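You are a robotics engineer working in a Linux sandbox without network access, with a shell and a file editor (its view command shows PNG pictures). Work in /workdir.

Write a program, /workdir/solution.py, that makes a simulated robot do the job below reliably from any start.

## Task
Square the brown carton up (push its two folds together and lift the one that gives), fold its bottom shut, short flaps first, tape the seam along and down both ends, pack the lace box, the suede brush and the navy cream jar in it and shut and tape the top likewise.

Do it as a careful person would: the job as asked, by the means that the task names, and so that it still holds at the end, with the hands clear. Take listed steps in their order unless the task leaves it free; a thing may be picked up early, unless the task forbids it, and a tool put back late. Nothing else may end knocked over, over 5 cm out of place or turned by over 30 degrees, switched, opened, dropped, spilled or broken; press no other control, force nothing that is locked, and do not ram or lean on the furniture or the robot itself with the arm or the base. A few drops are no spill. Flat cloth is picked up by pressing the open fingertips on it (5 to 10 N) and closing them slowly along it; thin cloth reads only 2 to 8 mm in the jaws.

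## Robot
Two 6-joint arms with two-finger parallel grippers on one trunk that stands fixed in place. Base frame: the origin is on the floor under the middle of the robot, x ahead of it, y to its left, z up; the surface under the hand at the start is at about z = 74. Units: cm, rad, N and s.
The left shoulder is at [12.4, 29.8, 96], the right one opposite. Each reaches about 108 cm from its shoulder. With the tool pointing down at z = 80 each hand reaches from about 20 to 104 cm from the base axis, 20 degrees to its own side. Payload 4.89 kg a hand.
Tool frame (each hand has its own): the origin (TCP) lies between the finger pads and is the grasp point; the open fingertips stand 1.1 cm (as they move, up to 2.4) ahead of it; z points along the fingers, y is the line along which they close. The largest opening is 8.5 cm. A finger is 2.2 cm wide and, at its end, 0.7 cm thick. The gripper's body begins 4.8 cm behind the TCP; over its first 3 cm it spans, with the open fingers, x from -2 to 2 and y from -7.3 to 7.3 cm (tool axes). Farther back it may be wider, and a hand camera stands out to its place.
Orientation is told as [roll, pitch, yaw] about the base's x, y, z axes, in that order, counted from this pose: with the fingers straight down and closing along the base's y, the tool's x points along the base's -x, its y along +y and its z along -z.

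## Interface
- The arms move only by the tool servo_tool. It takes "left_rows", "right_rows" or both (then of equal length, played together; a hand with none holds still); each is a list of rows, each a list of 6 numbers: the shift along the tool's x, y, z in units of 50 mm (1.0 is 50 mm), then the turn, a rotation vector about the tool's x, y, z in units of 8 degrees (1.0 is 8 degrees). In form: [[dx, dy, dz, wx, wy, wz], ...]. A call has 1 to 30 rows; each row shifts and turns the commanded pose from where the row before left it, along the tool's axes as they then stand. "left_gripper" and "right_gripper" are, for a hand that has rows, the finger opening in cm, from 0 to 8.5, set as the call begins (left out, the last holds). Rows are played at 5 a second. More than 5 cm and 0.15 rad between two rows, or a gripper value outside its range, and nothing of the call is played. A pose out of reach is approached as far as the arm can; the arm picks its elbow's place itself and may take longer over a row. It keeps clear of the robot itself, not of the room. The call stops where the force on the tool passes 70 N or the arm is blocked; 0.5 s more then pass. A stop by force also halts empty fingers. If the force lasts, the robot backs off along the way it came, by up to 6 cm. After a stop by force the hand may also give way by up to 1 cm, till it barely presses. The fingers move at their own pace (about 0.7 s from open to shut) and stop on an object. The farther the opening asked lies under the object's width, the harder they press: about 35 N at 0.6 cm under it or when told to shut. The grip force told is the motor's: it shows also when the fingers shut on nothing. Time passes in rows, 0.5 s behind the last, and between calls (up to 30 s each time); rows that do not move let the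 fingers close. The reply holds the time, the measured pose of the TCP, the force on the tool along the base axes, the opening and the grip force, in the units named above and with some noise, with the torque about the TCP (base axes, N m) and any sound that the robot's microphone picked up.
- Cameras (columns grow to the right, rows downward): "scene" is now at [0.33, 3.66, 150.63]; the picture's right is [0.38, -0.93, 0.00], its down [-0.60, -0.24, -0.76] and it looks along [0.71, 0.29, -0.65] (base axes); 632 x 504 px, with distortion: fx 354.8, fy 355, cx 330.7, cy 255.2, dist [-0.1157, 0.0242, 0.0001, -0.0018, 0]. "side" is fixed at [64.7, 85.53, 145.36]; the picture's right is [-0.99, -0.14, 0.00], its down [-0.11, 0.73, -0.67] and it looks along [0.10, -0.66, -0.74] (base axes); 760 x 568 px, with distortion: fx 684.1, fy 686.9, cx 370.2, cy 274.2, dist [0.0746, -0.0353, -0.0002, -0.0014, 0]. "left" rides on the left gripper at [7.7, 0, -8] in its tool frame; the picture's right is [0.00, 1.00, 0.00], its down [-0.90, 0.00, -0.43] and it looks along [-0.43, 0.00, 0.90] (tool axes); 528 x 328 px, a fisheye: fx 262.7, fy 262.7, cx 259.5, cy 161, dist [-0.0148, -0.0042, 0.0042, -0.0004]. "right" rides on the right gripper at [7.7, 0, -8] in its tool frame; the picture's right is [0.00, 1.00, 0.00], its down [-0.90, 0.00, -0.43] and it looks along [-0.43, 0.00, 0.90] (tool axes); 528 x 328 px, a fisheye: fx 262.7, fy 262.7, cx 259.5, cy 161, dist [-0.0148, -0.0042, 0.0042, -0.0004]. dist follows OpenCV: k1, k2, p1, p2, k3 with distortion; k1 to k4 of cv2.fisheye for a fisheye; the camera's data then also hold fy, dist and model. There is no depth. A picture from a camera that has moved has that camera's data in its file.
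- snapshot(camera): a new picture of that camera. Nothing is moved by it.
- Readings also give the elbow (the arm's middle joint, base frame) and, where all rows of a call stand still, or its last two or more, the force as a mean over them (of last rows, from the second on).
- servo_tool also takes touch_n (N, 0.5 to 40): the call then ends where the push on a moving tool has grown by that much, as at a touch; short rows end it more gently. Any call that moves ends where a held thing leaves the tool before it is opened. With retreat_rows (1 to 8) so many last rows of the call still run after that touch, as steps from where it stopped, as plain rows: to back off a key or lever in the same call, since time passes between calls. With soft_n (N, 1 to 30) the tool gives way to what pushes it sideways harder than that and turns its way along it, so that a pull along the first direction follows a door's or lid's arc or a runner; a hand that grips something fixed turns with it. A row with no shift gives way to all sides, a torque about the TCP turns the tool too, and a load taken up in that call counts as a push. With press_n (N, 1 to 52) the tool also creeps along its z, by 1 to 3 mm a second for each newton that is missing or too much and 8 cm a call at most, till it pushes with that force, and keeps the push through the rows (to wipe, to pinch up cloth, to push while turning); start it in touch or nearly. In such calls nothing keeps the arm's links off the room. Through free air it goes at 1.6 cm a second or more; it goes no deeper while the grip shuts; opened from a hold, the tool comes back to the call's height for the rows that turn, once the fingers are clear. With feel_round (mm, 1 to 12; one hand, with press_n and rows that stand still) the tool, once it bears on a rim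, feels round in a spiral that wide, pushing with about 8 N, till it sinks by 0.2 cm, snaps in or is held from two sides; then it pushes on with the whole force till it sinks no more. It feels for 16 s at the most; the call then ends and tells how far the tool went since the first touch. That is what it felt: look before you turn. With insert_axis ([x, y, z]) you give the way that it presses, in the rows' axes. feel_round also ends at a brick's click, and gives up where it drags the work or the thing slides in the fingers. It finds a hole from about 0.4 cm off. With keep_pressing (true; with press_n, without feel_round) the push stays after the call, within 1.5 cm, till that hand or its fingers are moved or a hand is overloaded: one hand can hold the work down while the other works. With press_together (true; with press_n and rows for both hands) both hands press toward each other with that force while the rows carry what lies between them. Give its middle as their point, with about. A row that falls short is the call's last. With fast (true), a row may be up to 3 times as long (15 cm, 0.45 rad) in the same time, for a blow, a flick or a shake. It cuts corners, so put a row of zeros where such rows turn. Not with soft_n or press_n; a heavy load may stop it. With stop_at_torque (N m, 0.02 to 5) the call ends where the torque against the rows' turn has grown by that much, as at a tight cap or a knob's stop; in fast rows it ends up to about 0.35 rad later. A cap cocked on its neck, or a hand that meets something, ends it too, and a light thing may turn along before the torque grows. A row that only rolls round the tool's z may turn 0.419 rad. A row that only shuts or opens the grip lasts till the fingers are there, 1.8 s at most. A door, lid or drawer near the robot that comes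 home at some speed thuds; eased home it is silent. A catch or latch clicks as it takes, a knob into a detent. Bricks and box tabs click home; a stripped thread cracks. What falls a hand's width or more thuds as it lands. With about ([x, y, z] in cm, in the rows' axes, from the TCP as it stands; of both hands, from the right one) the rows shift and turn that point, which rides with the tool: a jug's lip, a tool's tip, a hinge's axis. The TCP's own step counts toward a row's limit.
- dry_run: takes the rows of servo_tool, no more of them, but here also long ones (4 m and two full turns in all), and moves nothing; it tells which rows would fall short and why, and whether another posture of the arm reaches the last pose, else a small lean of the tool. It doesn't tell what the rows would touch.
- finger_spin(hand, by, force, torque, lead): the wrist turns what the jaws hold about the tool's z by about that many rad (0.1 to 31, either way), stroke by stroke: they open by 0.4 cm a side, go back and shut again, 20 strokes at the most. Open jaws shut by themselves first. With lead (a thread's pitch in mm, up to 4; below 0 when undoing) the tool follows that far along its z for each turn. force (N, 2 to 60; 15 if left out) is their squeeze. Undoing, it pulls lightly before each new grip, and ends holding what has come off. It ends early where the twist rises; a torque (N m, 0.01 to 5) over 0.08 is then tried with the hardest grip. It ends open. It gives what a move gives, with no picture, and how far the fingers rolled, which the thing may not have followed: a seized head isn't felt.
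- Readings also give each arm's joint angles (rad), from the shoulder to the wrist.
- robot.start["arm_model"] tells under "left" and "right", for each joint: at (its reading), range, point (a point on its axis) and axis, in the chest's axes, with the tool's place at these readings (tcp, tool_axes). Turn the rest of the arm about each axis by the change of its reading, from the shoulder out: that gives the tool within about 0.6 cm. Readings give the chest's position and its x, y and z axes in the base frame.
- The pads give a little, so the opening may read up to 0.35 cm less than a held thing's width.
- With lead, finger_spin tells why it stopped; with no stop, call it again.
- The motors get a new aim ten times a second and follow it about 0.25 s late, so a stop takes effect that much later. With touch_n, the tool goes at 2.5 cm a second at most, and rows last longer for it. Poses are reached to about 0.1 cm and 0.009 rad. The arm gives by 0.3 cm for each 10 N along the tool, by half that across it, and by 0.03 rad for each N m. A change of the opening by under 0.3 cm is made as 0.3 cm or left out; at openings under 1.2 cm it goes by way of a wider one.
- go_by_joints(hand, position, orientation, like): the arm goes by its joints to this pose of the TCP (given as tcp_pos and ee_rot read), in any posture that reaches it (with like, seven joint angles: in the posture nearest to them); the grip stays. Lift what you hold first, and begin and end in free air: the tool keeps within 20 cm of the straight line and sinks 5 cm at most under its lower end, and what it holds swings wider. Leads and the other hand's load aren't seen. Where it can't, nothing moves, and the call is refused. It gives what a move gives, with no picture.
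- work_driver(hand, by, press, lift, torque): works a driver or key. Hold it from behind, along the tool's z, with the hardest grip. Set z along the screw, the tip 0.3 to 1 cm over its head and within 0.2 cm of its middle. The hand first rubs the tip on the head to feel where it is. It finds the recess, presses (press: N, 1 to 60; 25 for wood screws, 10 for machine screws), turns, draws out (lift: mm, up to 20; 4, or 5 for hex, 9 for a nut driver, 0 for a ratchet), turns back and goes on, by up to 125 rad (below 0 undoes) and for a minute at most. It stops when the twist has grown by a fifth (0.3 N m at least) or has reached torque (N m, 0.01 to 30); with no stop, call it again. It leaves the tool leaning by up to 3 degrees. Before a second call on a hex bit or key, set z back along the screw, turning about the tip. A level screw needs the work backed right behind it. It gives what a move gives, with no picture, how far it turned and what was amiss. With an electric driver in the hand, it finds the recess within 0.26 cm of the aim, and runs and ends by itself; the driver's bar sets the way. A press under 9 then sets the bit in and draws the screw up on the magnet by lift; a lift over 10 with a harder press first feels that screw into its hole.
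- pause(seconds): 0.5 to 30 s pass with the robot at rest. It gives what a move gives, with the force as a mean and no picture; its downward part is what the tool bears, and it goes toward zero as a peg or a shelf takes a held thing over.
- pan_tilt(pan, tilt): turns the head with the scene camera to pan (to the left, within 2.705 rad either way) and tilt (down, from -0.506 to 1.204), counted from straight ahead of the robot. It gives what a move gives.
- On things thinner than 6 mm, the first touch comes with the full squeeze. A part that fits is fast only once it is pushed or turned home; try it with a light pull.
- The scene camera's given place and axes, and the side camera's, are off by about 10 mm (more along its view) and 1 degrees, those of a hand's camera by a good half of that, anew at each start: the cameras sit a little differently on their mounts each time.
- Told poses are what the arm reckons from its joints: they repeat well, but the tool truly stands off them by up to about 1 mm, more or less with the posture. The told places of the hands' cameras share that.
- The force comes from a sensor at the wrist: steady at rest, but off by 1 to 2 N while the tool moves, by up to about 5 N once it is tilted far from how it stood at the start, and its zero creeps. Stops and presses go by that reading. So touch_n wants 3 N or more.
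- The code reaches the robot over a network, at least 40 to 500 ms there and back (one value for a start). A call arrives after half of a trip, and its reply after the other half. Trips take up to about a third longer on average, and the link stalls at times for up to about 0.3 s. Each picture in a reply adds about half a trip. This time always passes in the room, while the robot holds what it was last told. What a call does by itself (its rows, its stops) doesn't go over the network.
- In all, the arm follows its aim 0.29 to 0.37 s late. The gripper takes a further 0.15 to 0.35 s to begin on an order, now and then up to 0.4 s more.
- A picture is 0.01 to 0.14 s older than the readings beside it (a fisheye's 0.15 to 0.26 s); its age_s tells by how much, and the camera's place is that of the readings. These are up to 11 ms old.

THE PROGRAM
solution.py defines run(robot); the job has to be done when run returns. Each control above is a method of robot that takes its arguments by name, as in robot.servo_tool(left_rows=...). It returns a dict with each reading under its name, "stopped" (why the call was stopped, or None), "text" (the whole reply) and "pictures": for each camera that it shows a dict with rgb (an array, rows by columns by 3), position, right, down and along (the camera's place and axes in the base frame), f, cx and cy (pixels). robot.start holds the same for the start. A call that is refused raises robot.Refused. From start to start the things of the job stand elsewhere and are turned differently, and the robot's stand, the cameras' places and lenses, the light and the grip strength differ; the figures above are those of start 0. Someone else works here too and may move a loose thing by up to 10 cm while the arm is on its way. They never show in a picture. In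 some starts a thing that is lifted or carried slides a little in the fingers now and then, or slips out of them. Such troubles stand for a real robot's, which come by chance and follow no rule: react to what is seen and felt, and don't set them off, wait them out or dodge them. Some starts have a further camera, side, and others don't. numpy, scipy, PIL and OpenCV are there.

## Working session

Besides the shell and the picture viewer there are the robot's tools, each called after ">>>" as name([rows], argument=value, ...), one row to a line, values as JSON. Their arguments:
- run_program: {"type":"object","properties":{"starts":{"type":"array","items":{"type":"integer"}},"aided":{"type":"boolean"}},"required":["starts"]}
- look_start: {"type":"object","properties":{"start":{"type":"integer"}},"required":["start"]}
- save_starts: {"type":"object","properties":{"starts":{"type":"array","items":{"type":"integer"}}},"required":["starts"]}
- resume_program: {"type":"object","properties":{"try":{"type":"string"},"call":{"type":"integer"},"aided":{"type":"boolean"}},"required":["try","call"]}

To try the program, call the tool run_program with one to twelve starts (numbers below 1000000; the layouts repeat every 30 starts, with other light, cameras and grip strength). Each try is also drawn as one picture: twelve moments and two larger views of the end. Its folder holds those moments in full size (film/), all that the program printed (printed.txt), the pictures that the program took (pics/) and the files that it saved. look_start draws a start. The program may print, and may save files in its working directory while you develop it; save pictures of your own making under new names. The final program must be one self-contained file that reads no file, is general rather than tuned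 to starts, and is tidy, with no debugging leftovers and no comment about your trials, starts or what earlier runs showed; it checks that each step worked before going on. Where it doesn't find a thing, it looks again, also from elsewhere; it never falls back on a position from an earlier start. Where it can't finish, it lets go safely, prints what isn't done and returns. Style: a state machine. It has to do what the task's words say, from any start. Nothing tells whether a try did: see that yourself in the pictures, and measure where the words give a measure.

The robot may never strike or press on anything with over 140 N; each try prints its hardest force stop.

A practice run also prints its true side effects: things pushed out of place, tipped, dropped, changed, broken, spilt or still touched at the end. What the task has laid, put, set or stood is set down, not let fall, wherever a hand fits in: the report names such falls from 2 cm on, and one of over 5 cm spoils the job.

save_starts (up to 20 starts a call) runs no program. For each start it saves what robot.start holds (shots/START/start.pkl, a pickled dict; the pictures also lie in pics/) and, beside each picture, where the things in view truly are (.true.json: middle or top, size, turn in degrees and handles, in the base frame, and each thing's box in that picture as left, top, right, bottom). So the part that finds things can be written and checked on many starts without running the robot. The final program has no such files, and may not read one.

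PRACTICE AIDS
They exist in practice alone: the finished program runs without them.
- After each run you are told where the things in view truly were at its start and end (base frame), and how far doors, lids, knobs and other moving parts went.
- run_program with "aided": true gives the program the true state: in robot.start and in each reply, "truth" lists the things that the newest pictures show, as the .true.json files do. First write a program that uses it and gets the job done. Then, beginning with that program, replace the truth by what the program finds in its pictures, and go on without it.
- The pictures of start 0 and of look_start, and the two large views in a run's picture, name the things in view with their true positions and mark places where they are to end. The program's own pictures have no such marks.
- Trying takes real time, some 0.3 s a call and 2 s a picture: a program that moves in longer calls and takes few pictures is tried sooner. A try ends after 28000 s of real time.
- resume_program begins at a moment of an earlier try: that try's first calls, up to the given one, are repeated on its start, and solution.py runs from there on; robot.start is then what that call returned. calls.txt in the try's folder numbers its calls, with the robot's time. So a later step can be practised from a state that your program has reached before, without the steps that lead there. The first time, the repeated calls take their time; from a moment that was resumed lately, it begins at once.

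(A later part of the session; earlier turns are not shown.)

>>> run_program(starts=[213,214,215,216,217,218,219,220,221,222,223,224], aided=false)

```text
start 213: the program ran to its end; ended at 1066 s after 411 calls; force stops 0; side effects: none; picture: runs/079_start213/film.png
truly, at the start (base frame, cm): brown carton middle [82.3, 36.0, 74.2], turned -90.0 degrees; lace box middle [94.8, -1.2, 75.4], turned 107.0 degrees; brown carton inside top [77.9, 36.0, 82.8], turned -90.0 degrees; suede brush middle [83.3, 1.3, 76.0], turned -2.0 degrees; navy cream jar middle [70.8, -0.4, 76.1], turned 89.0 degrees; brown carton right bottom flap middle [73.3, 15.5, 74.5], turned to -0.0 degrees (shut 90.0, open 0.0); brown carton back bottom flap middle [72.9, 19.0, 75.2], turned to 0.0 degrees (shut 90.0, open 0.0); brown carton left bottom flap middle [73.3, 39.5, 74.9], turned to 0.0 degrees (shut 90.0, open 0.0); brown carton front bottom flap middle [72.9, 36.0, 74.2], turned to 0.0 degrees (shut 90.0, open 0.0); brown carton back wall middle [82.3, 19.0, 75.2], turned to 178.0 degrees (shut 90.0, open 0.0); polishing cloth middle [86.1, -20.9, 76.1], its own corners [[80.2, -13.9, 74.2], [78.0, -23.5, 74.2], [93.2, -21.1, 74.2], [91.5, -9.6, 74.3]], 30% lying open; brown carton left wall middle [82.3, 39.5, 74.9], turned to 2.0 degrees (shut 90.0, open 0.0); brown carton back top flap middle [91.7, 19.0, 75.2], turned to 0.0 degrees (shut 90.0, open 0.0)
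truly, at the end (base frame, cm): brown carton middle [82.6, 27.7, 79.2], turned -88.0 degrees; lace box middle [76.0, 31.4, 76.0], turned -179.0 degrees; brown carton inside top [73.9, 27.4, 74.8], turned -88.0 degrees; suede brush middle [76.2, 25.4, 76.5], turned 1.0 degrees; navy cream jar middle [68.9, 29.0, 76.6], turned -106.0 degrees; brown carton left top flap middle [73.6, 35.5, 83.3], turned to 98.4 degrees (shut 90.0, open 0.0); brown carton back top flap middle [69.5, 27.6, 84.3], turned to 90.5 degrees (shut 90.0, open 0.0); brown carton left wall middle [73.5, 39.8, 79.2], turned to 91.1 degrees (shut 90.0, open 0.0); brown carton back wall middle [65.2, 27.5, 79.2], turned to 88.9 degrees (shut 90.0, open 0.0); brown cream jar middle [72.4, -48.6, 76.9], turned 0.0 degrees
truly, parts that move: brown carton right bottom flap turns from 90 (shut) to 0 (open) degrees: -0 at the start, -0 to 163.7 on the way, 89.7 at the end; brown carton back bottom flap turns from 90 (shut) to 0 (open) degrees: 0 at the start, -1.5 to 90.6 on the way, 90 at the end; brown carton left bottom flap turns from 90 (shut) to 0 (open) degrees: 0 at the start, 0 to 167 on the way, 89.7 at the end; brown carton front bottom flap turns from 90 (shut) to 0 (open) degrees: 0 at the start, -1.5 to 90.5 on the way, 90 at the end; brown carton back wall turns from 90 (shut) to 0 (open) degrees: 178 at the start, 45 to 178 on the way, 88.9 at the end; brown carton left wall turns from 90 (shut) to 0 (open) degrees: 2 at the start, 2 to 135 on the way, 91.1 at the end; brown carton back top flap turns from 90 (shut) to 0 (open) degrees: 0 at the start, 0 to 90.6 on the way, 90.5 at the end; brown carton front top flap turns from 90 (shut) to 0 (open) degrees: 0 at the start, -1.6 to 90.5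 on the way, 90.4 at the end
gather: the fingers meet something beside the navy cream jar
tape: the tape gun has turned in the fingers
All done.

start 214: the program ran to its end; ended at 879 s after 354 calls; force stops 0; side effects: none; picture: runs/079_start214/film.png
truly, at the start (base frame, cm): brown carton middle [76.0, 32.6, 74.2], turned -89.0 degrees; lace box middle [99.0, 9.0, 75.3], turned -53.0 degrees; brown carton inside top [71.5, 32.5, 82.8], turned -89.0 degrees; suede brush middle [82.1, 1.3, 76.0], turned -9.0 degrees; navy cream jar middle [69.9, -0.4, 76.1], turned 156.0 degrees; brown carton left bottom flap middle [66.9, 35.9, 74.9], turned to 0.0 degrees (shut 90.0, open 0.0); brown carton right bottom flap middle [67.4, 11.9, 74.5], turned to -0.0 degrees (shut 90.0, open 0.0); brown carton front bottom flap middle [66.6, 32.4, 74.2], turned to 0.0 degrees (shut 90.0, open 0.0); brown carton back bottom flap middle [66.9, 15.4, 75.2], turned to 0.0 degrees (shut 90.0, open 0.0); polishing cloth middle [86.1, -20.9, 76.1], its own corners [[80.2, -13.9, 74.2], [78.0, -23.5, 74.2], [93.2, -21.1, 74.2], [91.5, -9.6, 74.3]], 30% lying open; brown carton back wall middle [76.3, 15.6, 75.2], turned to 178.0 degrees (shut 90.0, open 0.0); brown carton left wall middle [75.9, 36.1, 74.9], turned to 2.0 degrees (shut 90.0, open 0.0); brown carton back top flap middle [85.7, 15.8, 75.2], turned to 0.0 degrees (shut 90.0, open 0.0); brown carton left top flap middle [84.9, 36.3, 74.9], turned to 0.0 degrees (shut 90.0, open 0.0); brown carton front top flap middle [85.3, 32.8, 74.2], turned to 0.0 degrees (shut 90.0, open 0.0)
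truly, at the end (base frame, cm): brown carton middle [82.3, 28.2, 79.2], turned -88.0 degrees; lace box middle [75.7, 31.9, 76.0], turned 2.0 degrees; brown carton inside top [73.7, 27.9, 74.8], turned -88.0 degrees; suede brush middle [76.1, 25.9, 76.5], turned 1.0 degrees; navy cream jar middle [68.6, 29.5, 76.6], turned -175.0 degrees; brown carton left top flap middle [73.2, 36.1, 83.3], turned to 98.3 degrees (shut 90.0, open 0.0); brown carton back top flap middle [69.3, 28.3, 84.3], turned to 90.4 degrees (shut 90.0, open 0.0); brown carton left wall middle [73.2, 40.3, 79.2], turned to 91.8 degrees (shut 90.0, open 0.0); brown carton back wall middle [65.0, 28.1, 79.2], turned to 88.2 degrees (shut 90.0, open 0.0); brown cream jar middle [72.4, -48.6, 76.9], turned 0.0 degrees; brown carton left bottom flap middle [73.2, 36.0, 74.5], turned to 89.7 degrees (shut 90.0, open 0.0)
truly, parts that move: brown carton left bottom flap turns from 90 (shut) to 0 (open) degrees: 0 at the start, 0 to 166.6 on the way, 89.7 at the end; brown carton right bottom flap turns from 90 (shut) to 0 (open) degrees: -0 at the start, -0 to 165.1 on the way, 89.7 at the end; brown carton front bottom flap turns from 90 (shut) to 0 (open) degrees: 0 at the start, 0 to 90.4 on the way, 90 at the end; brown carton back bottom flap turns from 90 (shut) to 0 (open) degrees: 0 at the start, 0 to 90.4 on the way, 90 at the end; brown carton back wall turns from 90 (shut) to 0 (open) degrees: 178 at the start, 45 to 178 on the way, 88.2 at the end; brown carton left wall turns from 90 (shut) to 0 (open) degrees: 2 at the start, 2 to 135 on the way, 91.8 at the end; brown carton back top flap turns from 90 (shut) to 0 (open) degrees: 0 at the start, -0.2 to 90.5 on the way, 90.4 at the end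; brown carton left top flap turns from 90 (shut) to 0 (open) degrees: 0 at the start, 0 to 168.4 on the way, 98.3 at the end
All done.

start 215: the program ran to its end; ended at 1165 s after 442 calls; force stops 0; side effects: none; picture: runs/079_start215/film.png
truly, at the start (base frame, cm): brown carton middle [76.7, 35.5, 74.2], turned -62.0 degrees; lace box middle [100.8, 3.9, 75.3], turned 35.0 degrees; brown carton inside top [72.8, 33.4, 82.8], turned -62.0 degrees; suede brush middle [89.1, 6.2, 76.0], turned 18.0 degrees; navy cream jar middle [72.8, -0.7, 76.1], turned -126.0 degrees; brown carton left bottom flap middle [67.1, 34.4, 74.9], turned to 0.0 degrees (shut 90.0, open 0.0); brown carton left wall middle [75.1, 38.6, 74.9], turned to 2.0 degrees (shut 90.0, open 0.0); brown carton front bottom flap middle [68.4, 31.1, 74.2], turned to 0.0 degrees (shut 90.0, open 0.0); brown carton left top flap middle [83.1, 42.8, 74.9], turned to 0.0 degrees (shut 90.0, open 0.0); brown carton front top flap middle [85.1, 39.9, 74.2], turned to 0.0 degrees (shut 90.0, open 0.0); red tape gun middle [88.6, 59.5, 76.9], turned 13.0 degrees; brown carton back bottom flap middle [76.3, 16.1, 75.2], turned to 0.0 degrees (shut 90.0, open 0.0); brown carton back wall middle [84.6, 20.5, 75.2], turned to 178.0 degrees (shut 90.0, open 0.0); brown carton right bottom flap middle [78.3, 13.2, 74.5], turned to -0.0 degrees (shut 90.0, open 0.0); polishing cloth middle [86.1, -20.9, 76.1], its own corners [[80.2, -13.9, 74.2], [78.0, -23.5, 74.2], [93.2, -21.1, 74.2], [91.5, -9.6, 74.3]], 30% lying open
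truly, at the end (base frame, cm): brown carton middle [82.5, 27.5, 79.2], turned -89.0 degrees; lace box middle [76.1, 31.2, 76.0], turned -179.0 degrees; brown carton inside top [73.8, 27.3, 74.8], turned -89.0 degrees; suede brush middle [76.1, 25.4, 76.5], turned 0.0 degrees; navy cream jar middle [68.7, 29.0, 76.6], turned -92.0 degrees; brown carton left top flap middle [73.6, 35.5, 83.3], turned to 98.3 degrees (shut 90.0, open 0.0); brown carton back top flap middle [69.5, 27.8, 84.3], turned to 90.5 degrees (shut 90.0, open 0.0); brown carton left wall middle [73.6, 39.8, 79.2], turned to 91.6 degrees (shut 90.0, open 0.0); brown carton back wall middle [65.1, 27.7, 79.2], turned to 88.4 degrees (shut 90.0, open 0.0); brown cream jar middle [72.4, -48.6, 76.9], turned 0.0 degrees; brown carton left bottom flap middle [73.6, 35.4, 74.5], turned to 89.7 degrees (shut 90.0, open 0.0)
truly, parts that move: brown carton left bottom flap turns from 90 (shut) to 0 (open) degrees: 0 at the start, 0 to 166.6 on the way, 89.7 at the end; brown carton left wall turns from 90 (shut) to 0 (open) degrees: 2 at the start, 2 to 135 on the way, 91.6 at the end; brown carton front bottom flap turns from 90 (shut) to 0 (open) degrees: 0 at the start, -1.5 to 90.5 on the way, 90 at the end; brown carton left top flap turns from 90 (shut) to 0 (open) degrees: 0 at the start, 0 to 168.1 on the way, 98.3 at the end; brown carton front top flap turns from 90 (shut) to 0 (open) degrees: 0 at the start, -1.9 to 90.5 on the way, 90.3 at the end; brown carton back bottom flap turns from 90 (shut) to 0 (open) degrees: 0 at the start, -1.5 to 90.5 on the way, 90 at the end; brown carton back wall turns from 90 (shut) to 0 (open) degrees: 178 at the start, 45 to 178 on the way, 88.4 at the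 end; brown carton right bottom flap turns from 90 (shut) to 0 (open) degrees: -0 at the start, -0 to 165.7 on the way, 89.7 at the end
pack: the suede brush has slipped out of the fingers
pack: the left hand finds no clear way to [89. 12. 83.]
pack: the left hand finds no clear way to [ 78.  25. 111.]
pack: the left hand finds no clear way to [89. 12. 83.]
pack: the left hand finds no clear way to [ 78.  25. 111.]
pack: the suede brush is not in the fingers
pack: the navy cream jar has slipped out of the fingers
All done.

start 216: the program ran to its end; ended at 918 s after 380 calls; force stops 0; side effects: none; picture: runs/079_start216/film.png
truly, at the start (base frame, cm): lace box middle [93.6, 0.6, 75.4], turned 112.0 degrees; brown carton inside top [72.9, 36.0, 82.8], turned -90.0 degrees; suede brush middle [79.8, 2.4, 76.0], turned 34.0 degrees; navy cream jar middle [63.6, -1.4, 76.1], turned -18.0 degrees; polishing cloth middle [81.1, -20.9, 76.1], its own corners [[75.2, -13.9, 74.2], [73.0, -23.5, 74.2], [88.2, -21.1, 74.2], [86.5, -9.6, 74.3]], 30% lying open; brown carton left bottom flap middle [68.3, 39.5, 74.9], turned to 0.0 degrees (shut 90.0, open 0.0); brown carton front bottom flap middle [67.9, 36.0, 74.2], turned to 0.0 degrees (shut 90.0, open 0.0); brown carton left wall middle [77.3, 39.5, 74.9], turned to 2.0 degrees (shut 90.0, open 0.0); brown carton right bottom flap middle [68.3, 15.5, 74.5], turned to -0.0 degrees (shut 90.0, open 0.0); red tape gun middle [82.2, 57.4, 76.9], turned 10.0 degrees; brown carton back bottom flap middle [67.9, 19.0, 75.2], turned to 0.0 degrees (shut 90.0, open 0.0); brown carton right wall middle [77.3, 15.4, 74.5], turned to 2.0 degrees (shut 90.0, open 0.0); brown carton left top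 flap middle [86.3, 39.5, 74.9], turned to 0.0 degrees (shut 90.0, open 0.0); brown carton front top flap middle [86.7, 36.0, 74.2], turned to 0.0 degrees (shut 90.0, open 0.0); brown carton back wall middle [77.3, 19.0, 75.2], turned to 178.0 degrees (shut 90.0, open 0.0); shiny stud middle [105.4, -20.2, 90.8], turned -90.0 degrees
truly, at the end (base frame, cm): brown carton middle [77.8, 29.3, 79.2], turned -88.0 degrees; brown carton inside top [69.1, 29.0, 74.8], turned -88.0 degrees; suede brush middle [71.5, 27.0, 76.5], turned 1.0 degrees; navy cream jar middle [63.9, 30.5, 76.6], turned 69.0 degrees; brown carton left top flap middle [68.7, 37.1, 83.3], turned to 97.8 degrees (shut 90.0, open 0.0); brown carton back top flap middle [64.7, 29.3, 84.3], turned to 90.5 degrees (shut 90.0, open 0.0); brown carton left wall middle [68.7, 41.4, 79.2], turned to 91.6 degrees (shut 90.0, open 0.0); brown carton back wall middle [60.4, 29.2, 79.2], turned to 88.4 degrees (shut 90.0, open 0.0); brown cream jar middle [67.4, -48.6, 76.9], turned 0.0 degrees; brown carton left bottom flap middle [68.7, 37.1, 74.5], turned to 89.7 degrees (shut 90.0, open 0.0); brown carton front top flap middle [73.5, 29.1, 84.3], turned to 90.3 degrees (shut 90.0, open 0.0); brown carton back bottom flap middle [64.7, 29.3, 74.2], turned to 90.0 degrees (shut 90.0, open 0.0); black cream jar middle [75.2, -48.6, 76.9], turned 0.0 degrees; brown carton right top flap middle [69.5, 21.3, 83.6], turned to 94.7 degrees (shut 90.0, open 0.0)
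truly, parts that move: brown carton left bottom flap turns from 90 (shut) to 0 (open) degrees: 0 at the start, 0 to 167.9 on the way, 89.7 at the end; brown carton front bottom flap turns from 90 (shut) to 0 (open) degrees: 0 at the start, -0.2 to 90.4 on the way, 90 at the end; brown carton left wall turns from 90 (shut) to 0 (open) degrees: 2 at the start, 2 to 135 on the way, 91.6 at the end; brown carton right bottom flap turns from 90 (shut) to 0 (open) degrees: -0 at the start, -0 to 163.8 on the way, 89.7 at the end; brown carton back bottom flap turns from 90 (shut) to 0 (open) degrees: 0 at the start, 0 to 90.5 on the way, 90 at the end; brown carton right wall turns from 90 (shut) to 0 (open) degrees: 2 at the start, 2 to 92.1 on the way, 91.6 at the end; brown carton left top flap turns from 90 (shut) to 0 (open) degrees: 0 at the start, 0 to 167.5 on the way, 97.8 at the end; brown carton front top flap turns from 90 (shut) to 0 (open) degrees: 0 at the start, -1.6 to 90.4 on the way, 90.3 at the end
pack: the suede brush is no longer where it was
All done.

start 217: the program ran to its end; ended at 1083 s after 391 calls; force stops 0; side effects: none; picture: runs/079_start217/film.png
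truly, at the start (base frame, cm): brown carton middle [84.6, 35.2, 74.2], turned -93.0 degrees; lace box middle [104.8, 4.1, 75.3], turned -177.0 degrees; brown carton inside top [80.2, 35.4, 82.8], turned -93.0 degrees; suede brush middle [88.3, 0.3, 76.0], turned 3.0 degrees; navy cream jar middle [77.2, 3.2, 76.1], turned -24.0 degrees; brown carton right bottom flap middle [74.5, 15.2, 74.5], turned to -0.0 degrees (shut 90.0, open 0.0); brown carton back bottom flap middle [74.3, 18.8, 75.2], turned to 0.0 degrees (shut 90.0, open 0.0); polishing cloth middle [91.1, -20.9, 76.1], its own corners [[85.2, -13.9, 74.2], [83.0, -23.6, 74.2], [98.2, -21.1, 74.2], [96.5, -9.6, 74.3]], 30% lying open; brown carton back wall middle [83.6, 18.2, 75.2], turned to 178.0 degrees (shut 90.0, open 0.0); brown carton left bottom flap middle [75.8, 39.2, 74.9], turned to 0.0 degrees (shut 90.0, open 0.0); brown carton front bottom flap middle [75.3, 35.7, 74.2], turned to 0.0 degrees (shut 90.0, open 0.0); brown carton back top flap middle [93.0, 17.7, 75.2], turned to 0.0 degrees (shut 90.0, open 0.0)
truly, at the end (base frame, cm): brown carton middle [88.0, 22.1, 79.2], turned -89.0 degrees; lace box middle [81.8, 25.9, 76.0], turned -178.0 degrees; brown carton inside top [79.3, 21.9, 74.8], turned -89.0 degrees; suede brush middle [81.6, 20.0, 76.5], turned 1.0 degrees; navy cream jar middle [74.4, 23.4, 76.6], turned -71.0 degrees
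truly, parts that move: brown carton right bottom flap turns from 90 (shut) to 0 (open) degrees: -0 at the start, -0 to 164.7 on the way, 89.7 at the end; brown carton back bottom flap turns from 90 (shut) to 0 (open) degrees: 0 at the start, 0 to 90.5 on the way, 90 at the end; brown carton back wall turns from 90 (shut) to 0 (open) degrees: 178 at the start, 45 to 178 on the way, 88.2 at the end; brown carton left bottom flap turns from 90 (shut) to 0 (open) degrees: 0 at the start, 0 to 167.2 on the way, 89.7 at the end; brown carton front bottom flap turns from 90 (shut) to 0 (open) degrees: 0 at the start, 0 to 90.4 on the way, 90 at the end; brown carton back top flap turns from 90 (shut) to 0 (open) degrees: 0 at the start, -0.2 to 90.5 on the way, 90.4 at the end; brown carton left wall turns from 90 (shut) to 0 (open) degrees: 2 at the start, 2 to 135 on the way, 91.8 at the end; brown carton front top flap turns from 90 (shut) to 0 (open) degrees: 0 at the start, -1.7 to 90.4 on the way, 90.3 at the end
All done.

start 218: the program ran to its end; ended at 950 s after 355 calls; force stops 0; side effects: none; picture: runs/079_start218/film.png
truly, at the start (base frame, cm): brown carton middle [82.3, 36.0, 74.2], turned -90.0 degrees; lace box middle [99.9, 2.7, 75.3], turned 168.0 degrees; brown carton inside top [77.9, 36.0, 82.8], turned -90.0 degrees; suede brush middle [80.0, 1.8, 76.0], turned -154.0 degrees; navy cream jar middle [70.7, -2.7, 76.2], turned 80.0 degrees; brown carton left bottom flap middle [73.3, 39.5, 74.9], turned to 0.0 degrees (shut 90.0, open 0.0); brown carton front bottom flap middle [72.9, 36.0, 74.2], turned to 0.0 degrees (shut 90.0, open 0.0); brown carton right bottom flap middle [73.3, 15.5, 74.5], turned to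 -0.0 degrees (shut 90.0, open 0.0); brown carton back bottom flap middle [72.9, 19.0, 75.2], turned to 0.0 degrees (shut 90.0, open 0.0); polishing cloth middle [86.1, -20.9, 76.1], its own corners [[80.2, -13.9, 74.2], [78.0, -23.5, 74.2], [93.2, -21.1, 74.2], [91.5, -9.6, 74.3]], 30% lying open; brown carton left wall middle [82.3, 39.5, 74.9], turned to 2.0 degrees (shut 90.0, open 0.0)
truly, at the end (base frame, cm): brown carton middle [82.7, 27.2, 79.2], turned -89.0 degrees; lace box middle [76.0, 30.5, 76.0], turned -180.0 degrees; brown carton inside top [74.0, 27.0, 74.8], turned -89.0 degrees; suede brush middle [76.4, 25.1, 76.5], turned -179.0 degrees; navy cream jar middle [68.9, 28.6, 76.6], turned 109.0 degrees; brown carton left top flap middle [73.7, 35.2, 83.3], turned to 98.5 degrees (shut 90.0, open 0.0); brown carton back top flap middle [69.6, 27.4, 84.3], turned to 90.5 degrees (shut 90.0, open 0.0); brown carton left wall middle [73.7, 39.4, 79.2], turned to 91.7 degrees (shut 90.0, open 0.0); brown carton back wall middle [65.3, 27.3, 79.2], turned to 88.3 degrees (shut 90.0, open 0.0); brown cream jar middle [72.4, -48.6, 76.9], turned 0.0 degrees
truly, parts that move: brown carton left bottom flap turns from 90 (shut) to 0 (open) degrees: 0 at the start, 0 to 166.5 on the way, 89.7 at the end; brown carton front bottom flap turns from 90 (shut) to 0 (open) degrees: 0 at the start, -1.5 to 90.5 on the way, 90 at the end; brown carton right bottom flap turns from 90 (shut) to 0 (open) degrees: -0 at the start, -0 to 162.9 on the way, 89.7 at the end; brown carton back bottom flap turns from 90 (shut) to 0 (open) degrees: 0 at the start, -1.5 to 90.5 on the way, 90 at the end; brown carton left wall turns from 90 (shut) to 0 (open) degrees: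 2 at the start, 2 to 135 on the way, 91.7 at the end; brown carton back wall turns from 90 (shut) to 0 (open) degrees: 178 at the start, 45 to 178 on the way, 88.3 at the end; brown carton back top flap turns from 90 (shut) to 0 (open) degrees: 0 at the start, 0 to 90.5 on the way, 90.5 at the end; brown carton front top flap turns from 90 (shut) to 0 (open) degrees: 0 at the start, -1.3 to 90.4 on the way, 90.3 at the end
All done.

start 219: the program ran to its end; ended at 963 s after 382 calls; force stops 0; side effects: none; picture: runs/079_start219/film.png
truly, at the start (base frame, cm): lace box middle [98.3, 6.7, 75.3], turned -159.0 degrees; brown carton inside top [82.3, 38.1, 82.8], turned -85.0 degrees; suede brush middle [86.1, 2.3, 76.0], turned -98.0 degrees; navy cream jar middle [73.9, 2.9, 76.1], turned 39.0 degrees; brown carton left bottom flap middle [77.5, 41.2, 74.9], turned to 0.0 degrees (shut 90.0, open 0.0); brown carton front bottom flap middle [77.4, 37.7, 74.2], turned to 0.0 degrees (shut 90.0, open 0.0); brown carton left wall middle [86.4, 42.0, 74.9], turned to 2.0 degrees (shut 90.0, open 0.0)
truly, at the end (base frame, cm): brown carton middle [87.9, 22.6, 79.2], turned -89.0 degrees; lace box middle [81.9, 26.5, 76.0], turned 1.0 degrees; brown carton inside top [79.2, 22.4, 74.8], turned -89.0 degrees; suede brush middle [81.5, 20.6, 76.5], turned 1.0 degrees; navy cream jar middle [74.2, 24.3, 76.6], turned 99.0 degrees
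truly, parts that move: brown carton left bottom flap turns from 90 (shut) to 0 (open) degrees: 0 at the start, 0 to 165.6 on the way, 89.7 at the end; brown carton front bottom flap turns from 90 (shut) to 0 (open) degrees: 0 at the start, 0 to 90.4 on the way, 90 at the end; brown carton left wall turns from 90 (shut) to 0 (open) degrees: 2 at the start, 2 to 135 on the way, 91.7 at the end; brown carton right bottom flap turns from 90 (shut) to 0 (open) degrees: -0 at the start, -0 to 163.8 on the way, 89.7 at the end; brown carton back bottom flap turns from 90 (shut) to 0 (open) degrees: 0 at the start, 0 to 90.4 on the way, 90 at the end; brown carton right wall turns from 90 (shut) to 0 (open) degrees: 2 at the start, 2 to 135 on the way, 91.7 at the end; brown carton back wall turns from 90 (shut) to 0 (open) degrees: 178 at the start, 45 to 178 on the way, 88.3 at the end; brown carton right top flap turns from 90 (shut) to 0 (open) degrees: -0 at the start, -0 to 163 on the way, 95.4 at the end
pack: the lace box has slipped out of the fingers
All done.

start 220: the program ran to its end; ended at 887 s after 356 calls; force stops 0; side effects: none; picture: runs/079_start220/film.png
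truly, at the start (base frame, cm): lace box middle [93.4, 0.5, 75.4], turned 130.0 degrees; brown carton inside top [76.8, 36.6, 82.8], turned -105.0 degrees; suede brush middle [81.7, -1.8, 76.1], turned -157.0 degrees; navy cream jar middle [71.7, 2.8, 76.1], turned -104.0 degrees; brown carton left bottom flap middle [73.4, 41.2, 74.9], turned to 0.0 degrees (shut 90.0, open 0.0); brown carton front bottom flap middle [72.1, 37.9, 74.2], turned to 0.0 degrees (shut 90.0, open 0.0); brown carton left wall middle [82.0, 38.8, 74.9], turned to 2.0 degrees (shut 90.0, open 0.0); brown carton back bottom flap middle [67.5, 21.5, 75.2], turned to 0.0 degrees (shut 90.0, open 0.0); brown carton right bottom flap middle [67.0, 18.0, 74.5], turned to -0.0 degrees (shut 90.0, open 0.0); brown carton right wall middle [75.6, 15.6, 74.5], turned to 2.0 degrees (shut 90.0, open 0.0); brown carton left top flap middle [90.7, 36.4, 74.9], turned to 0.0 degrees (shut 90.0, open 0.0); polishing cloth middle [86.1, -20.9, 76.1], its own corners [[80.2, -13.9, 74.2], [78.0, -23.5, 74.2], [93.2, -21.1, 74.2], [91.5, -9.6, 74.3]], 30% lying open; brown carton back wall middle [76.6, 19.0, 75.2], turned to 178.0 degrees (shut 90.0, open 0.0); red tape gun middle [90.8, 61.3, 76.9], turned 4.0 degrees; brown carton front top flap middle [90.1, 32.9, 74.2], turned to 0.0 degrees (shut 90.0, open 0.0); brown carton right top flap middle [84.3, 13.2, 74.5], turned to -0.0 degrees (shut 90.0, open 0.0)
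truly, at the end (base frame, cm): brown carton middle [83.1, 27.5, 79.2], turned -89.0 degrees; lace box middle [76.9, 30.7, 76.0], turned 0.0 degrees; brown carton inside top [74.4, 27.3, 74.8], turned -89.0 degrees; suede brush middle [76.9, 25.3, 76.5], turned -179.0 degrees; navy cream jar middle [69.2, 28.9, 76.6], turned 165.0 degrees; brown carton left top flap middle [74.2, 35.4, 83.4], turned to 97.5 degrees (shut 90.0, open 0.0); brown carton back top flap middle [70.0, 27.6, 84.3], turned to 90.5 degrees (shut 90.0, open 0.0); brown carton left wall middle [74.2, 39.7, 79.2], turned to 91.1 degrees (shut 90.0, open 0.0); brown carton back wall middle [65.7, 27.5, 79.2], turned to 88.9 degrees (shut 90.0, open 0.0); brown cream jar middle [72.4, -48.6, 76.9], turned 0.0 degrees
truly, parts that move: brown carton left bottom flap turns from 90 (shut) to 0 (open) degrees: 0 at the start, 0 to 166.2 on the way, 89.7 at the end; brown carton front bottom flap turns from 90 (shut) to 0 (open) degrees: 0 at the start, -1.5 to 90.5 on the way, 90 at the end; brown carton left wall turns from 90 (shut) to 0 (open) degrees: 2 at the start, 2 to 135 on the way, 91.1 at the end; brown carton back bottom flap turns from 90 (shut) to 0 (open) degrees: 0 at the start, -1.5 to 90.5 on the way, 90 at the end; brown carton right bottom flap turns from 90 (shut) to 0 (open) degrees: -0 at the start, -0 to 164.8 on the way, 89.7 at the end; brown carton right wall turns from 90 (shut) to 0 (open) degrees: 2 at the start, 2 to 135 on the way, 91.1 at the end; brown carton left top flap turns from 90 (shut) to 0 (open) degrees: 0 at the start, 0 to 167.9 on the way, 97.5 at the end; brown carton back wall turns from 90 (shut) to 0 (open) degrees: 178 at the start, 45 to 178 on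 the way, 88.9 at the end
All done.

start 221: the program ran to its end; ended at 990 s after 402 calls; force stops 0; side effects: none; picture: runs/079_start221/film.png
truly, at the start (base frame, cm): lace box middle [98.2, 5.4, 75.4], turned -124.0 degrees; brown carton inside top [76.5, 38.6, 82.8], turned -92.0 degrees; suede brush middle [85.7, 2.2, 76.1], turned -70.0 degrees; navy cream jar middle [73.8, 6.8, 76.1], turned 59.0 degrees; brown carton left bottom flap middle [72.1, 42.3, 74.9], turned to 0.0 degrees (shut 90.0, open 0.0); brown carton front bottom flap middle [71.6, 38.8, 74.2], turned to 0.0 degrees (shut 90.0, open 0.0); brown carton left wall middle [81.1, 41.9, 74.9], turned to 2.0 degrees (shut 90.0, open 0.0); red tape gun middle [84.2, 65.7, 76.9], turned 17.0 degrees; brown carton left top flap middle [90.1, 41.6, 74.9], turned to 0.0 degrees (shut 90.0, open 0.0); brown carton back bottom flap middle [70.9, 21.8, 75.2], turned to 0.0 degrees (shut 90.0, open 0.0); brown carton front top flap middle [90.3, 38.1, 74.2], turned to 0.0 degrees (shut 90.0, open 0.0); brown carton right bottom flap middle [71.2, 18.3, 74.5], turned to -0.0 degrees (shut 90.0, open 0.0); polishing cloth middle [81.1, -15.9, 76.1], its own corners [[75.2, -8.9, 74.2], [73.0, -18.5, 74.2], [88.2, -16.1, 74.2], [86.5, -4.6, 74.3]], 30% lying open; brown carton back wall middle [80.3, 21.4, 75.2], turned to 178.0 degrees (shut 90.0, open 0.0)
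truly, at the end (base frame, cm): brown carton middle [77.9, 31.9, 79.2], turned -88.0 degrees; lace box middle [71.6, 35.8, 76.0], turned -178.0 degrees; brown carton inside top [69.2, 31.6, 74.8], turned -88.0 degrees; suede brush middle [71.7, 29.7, 76.5], turned -179.0 degrees; navy cream jar middle [64.0, 33.4, 76.6], turned 88.0 degrees; brown carton left top flap middle [68.8, 39.8, 83.3], turned to 98.7 degrees (shut 90.0, open 0.0); brown carton back top flap middle [64.8, 32.0, 84.3], turned to 90.5 degrees (shut 90.0, open 0.0); brown carton left wall middle [68.8, 44.0, 79.2], turned to 91.7 degrees (shut 90.0, open 0.0); brown carton back wall middle [60.5, 31.8, 79.2], turned to 88.3 degrees (shut 90.0, open 0.0); brown cream jar middle [67.4, -43.6, 76.9], turned 0.0 degrees; brown carton front top flap middle [73.6, 31.8, 84.3], turned to 90.3 degrees (shut 90.0, open 0.0); brown carton left bottom flap middle [68.8, 39.7, 74.5], turned to 89.7 degrees (shut 90.0, open 0.0); brown carton back bottom flap middle [64.8, 32.0, 74.2], turned to 90.0 degrees (shut 90.0, open 0.0); black cream jar middle [75.2, -43.6, 76.9], turned 0.0 degrees; shine brush middle [71.2, -51.3, 76.8], turned 0.0 degrees; brown carton right top flap middle [69.6, 24.0, 83.4], turned to 96.7 degrees (shut 90.0, open 0.0)
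truly, parts that move: brown carton left bottom flap turns from 90 (shut) to 0 (open) degrees: 0 at the start, 0 to 167.5 on the way, 89.7 at the end; brown carton front bottom flap turns from 90 (shut) to 0 (open) degrees: 0 at the start, -1.5 to 90.4 on the way, 90 at the end; brown carton left wall turns from 90 (shut) to 0 (open) degrees: 2 at the start, 2 to 135 on the way, 91.7 at the end; brown carton left top flap turns from 90 (shut) to 0 (open) degrees: 0 at the start, 0 to 168.1 on the way, 98.7 at the end; brown carton back bottom flap turns from 90 (shut) to 0 (open) degrees: 0 at the start, -1.4 to 90.5 on the way, 90 at the end; brown carton front top flap turns from 90 (shut) to 0 (open) degrees: 0 at the start, -1.7 to 90.5 on the way, 90.3 at the end; brown carton right bottom flap turns from 90 (shut) to 0 (open) degrees: -0 at the start, -0 to 163.3 on the way, 89.7 at the end; brown carton back wall turns from 90 (shut) to 0 (open) degrees: 178 at the start, 45 to 178 on the way, 88.3 at the end
pack: the lace box is no longer where it was
pack: the suede brush has slipped out of the fingers
All done.

start 222: the program ran to its end; ended at 1064 s after 387 calls; force stops 0; side effects: none; picture: runs/079_start222/film.png
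truly, at the start (base frame, cm): brown carton middle [77.3, 38.6, 74.2], turned -86.0 degrees; lace box middle [100.0, 8.8, 75.3], turned 103.0 degrees; brown carton inside top [72.8, 38.3, 82.8], turned -86.0 degrees; suede brush middle [79.4, 6.7, 76.0], turned -17.0 degrees; navy cream jar middle [68.6, 3.9, 76.1], turned 85.0 degrees; brown carton left bottom flap middle [68.0, 41.5, 74.9], turned to 0.0 degrees (shut 90.0, open 0.0); brown carton front bottom flap middle [67.9, 37.9, 74.2], turned to 0.0 degrees (shut 90.0, open 0.0); brown carton right bottom flap middle [69.8, 17.5, 74.5], turned to -0.0 degrees (shut 90.0, open 0.0); polishing cloth middle [86.1, -15.9, 76.1], its own corners [[80.2, -8.9, 74.2], [78.0, -18.5, 74.2], [93.2, -16.1, 74.2], [91.5, -4.6, 74.3]], 30% lying open; brown carton left wall middle [77.0, 42.1, 74.9], turned to 2.0 degrees (shut 90.0, open 0.0); brown carton back bottom flap middle [69.2, 21.0, 75.2], turned to 0.0 degrees (shut 90.0, open 0.0)
truly, at the end (base frame, cm): brown carton middle [82.7, 27.5, 79.2], turned -87.0 degrees; lace box middle [76.3, 31.4, 76.0], turned -178.0 degrees; brown carton inside top [74.1, 27.1, 74.8], turned -87.0 degrees; suede brush middle [76.2, 25.3, 76.5], turned 2.0 degrees; navy cream jar middle [68.9, 28.8, 76.6], turned -48.0 degrees; brown carton left top flap middle [73.5, 35.3, 83.3], turned to 98.7 degrees (shut 90.0, open 0.0); brown carton left wall middle [73.5, 39.6, 79.2], turned to 91.8 degrees (shut 90.0, open 0.0); brown carton back top flap middle [69.7, 27.5, 84.3], turned to 90.4 degrees (shut 90.0, open 0.0); brown cream jar middle [72.4, -43.6, 76.9], turned 0.0 degrees; brown carton back wall middle [65.4, 27.3, 79.2], turned to 88.2 degrees (shut 90.0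, open 0.0); brown carton left bottom flap middle [73.5, 35.2, 74.5], turned to 89.7 degrees (shut 90.0, open 0.0)
truly, parts that move: brown carton left bottom flap turns from 90 (shut) to 0 (open) degrees: 0 at the start, 0 to 167 on the way, 89.7 at the end; brown carton front bottom flap turns from 90 (shut) to 0 (open) degrees: 0 at the start, -0.4 to 90.5 on the way, 90 at the end; brown carton right bottom flap turns from 90 (shut) to 0 (open) degrees: -0 at the start, -0 to 164.6 on the way, 89.7 at the end; brown carton left wall turns from 90 (shut) to 0 (open) degrees: 2 at the start, 2 to 135 on the way, 91.8 at the end; brown carton back bottom flap turns from 90 (shut) to 0 (open) degrees: 0 at the start, 0 to 90.5 on the way, 90 at the end; brown carton back wall turns from 90 (shut) to 0 (open) degrees: 178 at the start, 45 to 178 on the way, 88.2 at the end; brown carton back top flap turns from 90 (shut) to 0 (open) degrees: 0 at the start, -0.2 to 90.5 on the way, 90.4 at the end; brown carton front top flap turns from 90 (shut) to 0 (open) degrees: 0 at the start, -1.8 to 90.4 on the way, 90.3 at the end
gather: the navy cream jar is no longer where it was
All done.

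start 223: the program ran to its end; ended at 903 s after 353 calls; force stops 0; side effects: none; picture: runs/079_start223/film.png
truly, at the start (base frame, cm): brown carton middle [72.3, 44.8, 74.2], turned -90.0 degrees; lace box middle [95.5, 10.7, 75.3], turned -173.0 degrees; brown carton inside top [67.8, 44.8, 82.8], turned -90.0 degrees; suede brush middle [85.9, 10.2, 76.1], turned -99.0 degrees; navy cream jar middle [65.9, 11.1, 76.1], turned -55.0 degrees; brown carton left bottom flap middle [63.3, 48.3, 74.9], turned to 0.0 degrees (shut 90.0, open 0.0); brown carton front bottom flap middle [62.9, 44.8, 74.2], turned to 0.0 degrees (shut 90.0, open 0.0); brown carton left wall middle [72.3, 48.3, 74.9], turned to 2.0 degrees (shut 90.0, open 0.0); polishing cloth middle [81.1, -10.8, 76.1], its own corners [[75.2, -3.8, 74.2], [73.0, -13.5, 74.2], [88.2, -11.0, 74.2], [86.5, 0.5, 74.3]], 30% lying open; brown carton right bottom flap middle [63.3, 24.3, 74.5], turned to -0.0 degrees (shut 90.0, open 0.0); brown carton back bottom flap middle [62.9, 27.8, 75.2], turned to 0.0 degrees (shut 90.0, open 0.0); brown carton right wall middle [72.3, 24.3, 74.5], turned to 2.0 degrees (shut 90.0, open 0.0); brown carton left top flap middle [81.3, 48.3, 74.9], turned to 0.0 degrees (shut 90.0, open 0.0); brown carton back wall middle [72.3, 27.8, 75.2], turned to 178.0 degrees (shut 90.0, open 0.0); brown carton front top flap middle [81.7, 44.8, 74.2], turned to 0.0 degrees (shut 90.0, open 0.0)
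truly, at the end (base frame, cm): brown carton middle [77.6, 32.3, 79.2], turned -89.0 degrees; lace box middle [71.3, 36.1, 76.0], turned 0.0 degrees; brown carton inside top [68.9, 32.1, 74.8], turned -89.0 degrees; suede brush middle [71.3, 30.3, 76.5], turned 1.0 degrees; navy cream jar middle [64.2, 33.8, 76.6], turned 31.0 degrees; brown carton left top flap middle [68.6, 40.2, 83.3], turned to 97.8 degrees (shut 90.0, open 0.0); brown carton back top flap middle [64.5, 32.4, 84.3], turned to 90.5 degrees (shut 90.0, open 0.0); brown carton left wall middle [68.6, 44.5, 79.2], turned to 91.3 degrees (shut 90.0, open 0.0); brown carton back wall middle [60.2, 32.3, 79.2], turned to 88.7 degrees (shut 90.0, open 0.0); brown cream jar middle [67.4, -38.6, 76.9], turned 0.0 degrees; brown carton front top flap middle [73.3, 32.2, 84.3], turned to 90.4 degrees (shut 90.0, open 0.0); brown carton left bottom flap middle [68.6, 40.2, 74.5], turned to 89.7 degrees (shut 90.0, open 0.0); shine brush middle [71.2, -46.3, 76.8], turned 0.0 degrees; brown carton back bottom flap middle [64.5, 32.4, 74.2], turned to 90.0 degrees (shut 90.0, open 0.0); black cream jar middle [75.2, -38.6, 76.9], turned 0.0 degrees; brown carton right top flap middle [69.2, 24.4, 83.5], turned to 95.6 degrees (shut 90.0, open 0.0)
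truly, parts that move: brown carton left bottom flap turns from 90 (shut) to 0 (open) degrees: 0 at the start, 0 to 166.4 on the way, 89.7 at the end; brown carton front bottom flap turns from 90 (shut) to 0 (open) degrees: 0 at the start, -1.5 to 90.5 on the way, 90 at the end; brown carton left wall turns from 90 (shut) to 0 (open) degrees: 2 at the start, 2 to 135 on the way, 91.3 at the end; brown carton right bottom flap turns from 90 (shut) to 0 (open) degrees: -0 at the start, -0 to 164 on the way, 89.7 at the end; brown carton back bottom flap turns from 90 (shut) to 0 (open) degrees: 0 at the start, -1.5 to 90.5 on the way, 90 at the end; brown carton right wall turns from 90 (shut) to 0 (open) degrees: 2 at the start, 2 to 92.2 on the way, 91.3 at the end; brown carton left top flap turns from 90 (shut) to 0 (open) degrees: 0 at the start, 0 to 169.3 on the way, 97.8 at the end; brown carton back wall turns from 90 (shut) to 0 (open) degrees: 178 at the start, 45 to 178 on the way, 88.7 at the end
All done.

start 224: the program ran to its end; ended at 884 s after 339 calls; force stops 0; side effects: none; picture: runs/079_start224/film.png
truly, at the start (base frame, cm): lace box middle [93.3, 17.9, 75.3], turned -83.0 degrees; brown carton inside top [66.6, 41.1, 82.8], turned -88.0 degrees; suede brush middle [80.5, 6.8, 76.0], turned 52.0 degrees; navy cream jar middle [64.4, 8.8, 76.1], turned -64.0 degrees; brown carton left bottom flap middle [61.9, 44.5, 74.9], turned to 0.0 degrees (shut 90.0, open 0.0); brown carton front bottom flap middle [61.7, 40.9, 74.2], turned to 0.0 degrees (shut 90.0, open 0.0); brown carton left wall middle [70.9, 44.8, 74.9], turned to 2.0 degrees (shut 90.0, open 0.0); brown carton left top flap middle [79.9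, 45.1, 74.9], turned to 0.0 degrees (shut 90.0, open 0.0); brown carton front top flap middle [80.4, 41.6, 74.2], turned to 0.0 degrees (shut 90.0, open 0.0); brown carton back bottom flap middle [62.3, 24.0, 75.2], turned to 0.0 degrees (shut 90.0, open 0.0); brown carton back wall middle [71.6, 24.3, 75.2], turned to 178.0 degrees (shut 90.0, open 0.0); brown carton right bottom flap middle [62.8, 20.5, 74.5], turned to -0.0 degrees (shut 90.0, open 0.0); polishing cloth middle [81.1, -15.9, 76.1], its own corners [[75.2, -8.9, 74.2], [73.0, -18.5, 74.2], [88.2, -16.1, 74.2], [86.5, -4.6, 74.3]], 30% lying open; brown carton right wall middle [71.8, 20.8, 74.5], turned to 2.0 degrees (shut 90.0, open 0.0); brown carton back top flap middle [81.0, 24.6, 75.2], turned to 0.0 degrees (shut 90.0, open 0.0); red tape gun middle [84.9, 66.4, 76.9], turned 17.0 degrees
truly, at the end (base frame, cm): brown carton middle [77.7, 32.2, 79.2], turned -88.0 degrees; lace box middle [71.2, 35.9, 76.0], turned 2.0 degrees; brown carton inside top [69.0, 31.8, 74.8], turned -88.0 degrees; suede brush middle [71.3, 30.0, 76.5], turned 2.0 degrees; navy cream jar middle [63.9, 33.5, 76.6], turned 12.0 degrees; brown carton left top flap middle [68.6, 40.0, 83.3], turned to 98.5 degrees (shut 90.0, open 0.0); brown carton back top flap middle [64.6, 32.2, 84.3], turned to 90.5 degrees (shut 90.0, open 0.0); brown carton left wall middle [68.5, 44.3, 79.2], turned to 91.7 degrees (shut 90.0, open 0.0); brown carton back wall middle [60.3, 32.1, 79.2], turned to 88.3 degrees (shut 90.0, open 0.0); brown cream jar middle [67.4, -43.6, 76.9], turned 0.0 degrees; brown carton front top flap middle [73.3, 32.0, 84.3], turned to 90.3 degrees (shut 90.0, open 0.0); brown carton left bottom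 flap middle [68.6, 40.0, 74.5], turned to 89.7 degrees (shut 90.0, open 0.0); brown carton back bottom flap middle [64.6, 32.2, 74.2], turned to 90.0 degrees (shut 90.0, open 0.0); brown carton right top flap middle [69.4, 24.2, 83.4], turned to 96.2 degrees (shut 90.0, open 0.0); black cream jar middle [75.2, -43.6, 76.9], turned 0.0 degrees; shine brush middle [71.2, -51.3, 76.8], turned 0.0 degrees
truly, parts that move: brown carton left bottom flap turns from 90 (shut) to 0 (open) degrees: 0 at the start, 0 to 167.7 on the way, 89.7 at the end; brown carton front bottom flap turns from 90 (shut) to 0 (open) degrees: 0 at the start, -1.5 to 90.4 on the way, 90 at the end; brown carton left wall turns from 90 (shut) to 0 (open) degrees: 2 at the start, 2 to 135 on the way, 91.7 at the end; brown carton left top flap turns from 90 (shut) to 0 (open) degrees: 0 at the start, 0 to 167.4 on the way, 98.5 at the end; brown carton front top flap turns from 90 (shut) to 0 (open) degrees: 0 at the start, -1.8 to 90.5 on the way, 90.3 at the end; brown carton back bottom flap turns from 90 (shut) to 0 (open) degrees: 0 at the start, -1.4 to 90.5 on the way, 90 at the end; brown carton back wall turns from 90 (shut) to 0 (open) degrees: 178 at the start, 45 to 178 on the way, 88.3 at the end; brown carton right bottom flap turns from 90 (shut) to 0 (open) degrees: -0 at the start, -0 to 164.8 on the way, 89.7 at the end
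All done.
```

```bash
cd /workdir; ls runs/079_start216/pics | tail -22 | tr '\n' ' '; echo; grep -n "" runs/079_start215/calls.txt | sed -n '255,345p' | cut -c1-170
```

```text
357_left.json 357_left.png 359_left.json 359_left.png 361_left.json 361_left.png 365_left.json 365_left.png 370_left.json 370_left.png 375_left.json 375_left.png 416_left.json 416_left.png 422_left.json 422_left.png 425_left.json 425_left.png 427_left.json 427_left.png 430_right.json 430_right.png 
255:255 683.0 s servo_tool
256:256 683.3 s snapshot
257:257 692.1 s servo_tool
258:258 692.4 s snapshot
259:259 696.4 s servo_tool
260:260 697.9 s servo_tool
261:261 699.6 s servo_tool
262:262 702.0 s servo_tool
263:263 703.3 s servo_tool
264:264 704.6 s servo_tool
265:265 707.6 s servo_tool
266:266 711.2 s servo_tool
267:267 712.5 s servo_tool
268:268 714.0 s servo_tool
269:269 716.3 s servo_tool
270:270 717.6 s servo_tool
271:271 718.9 s servo_tool
272:272 720.3 s servo_tool
273:273 721.6 s servo_tool
274:274 724.1 s servo_tool
275:275 724.4 s snapshot
276:276 730.1 s servo_tool
277:277 730.4 s snapshot
278:278 738.9 s servo_tool
279:279 739.2 s snapshot
280:280 743.2 s servo_tool
281:281 744.9 s servo_tool
282:282 746.6 s servo_tool
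283:283 754.9 s servo_tool
284:284 757.0 s servo_tool
285:285 760.5 s servo_tool
286:286 762.1 s servo_tool
287:287 763.7 s servo_tool
288:288 771.2 s servo_tool
289:289 771.4 s snapshot
290:290 776.5 s servo_tool
291:291 776.8 s snapshot
292:292 779.9 s servo_tool
293:293 780.2 s snapshot
294:294 784.1 s servo_tool
295:295 786.0 s servo_tool
296:296 787.8 s servo_tool
297:297 789.2 s servo_tool
298:298 796.6 s servo_tool
299:299 796.9 s snapshot
300:300 801.2 s servo_tool
301:301 801.5 s snapshot
302:302 804.4 s servo_tool
303:303 804.6 s snapshot
304:304 808.7 s servo_tool
305:305 809.0 s snapshot
306:306 813.1 s servo_tool
307:307 814.6 s servo_tool
308:308 816.3 s servo_tool
309:309 822.4 s servo_tool
310:310 829.3 s servo_tool
311:311 833.0 s servo_tool
312:312 834.5 s servo_tool
313:313 837.6 s servo_tool
314:314 839.2 s servo_tool
315:315 845.4 s servo_tool
316:316 845.7 s snapshot
317:317 851.1 s servo_tool
318:318 851.3 s snapshot
319:319 858.7 s servo_tool
320:320 864.0 s servo_tool
321:321 864.2 s snapshot
322:322 868.3 s servo_tool
323:323 870.0 s servo_tool
324:324 871.7 s servo_tool
325:325 873.6 s servo_tool
326:326 876.5 s servo_tool
327:327 876.8 s snapshot
328:328 881.9 s servo_tool
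329:329 882.2 s snapshot
330:330 885.5 s servo_tool
331:331 885.7 s snapshot
332:332 889.9 s servo_tool
333:333 891.6 s servo_tool
334:334 893.5 s servo_tool
335:335 899.3 s servo_tool
336:336 906.2 s servo_tool
337:337 909.7 s servo_tool
338:338 911.2 s servo_tool
339:339 914.3 s servo_tool
340:340 916.0 s servo_tool
341:341 918.4 s servo_tool
342:342 918.7 s snapshot
343:343 922.8 s servo_tool
344:344 923.1 s snapshot
345:345 931.2 s servo_tool
```

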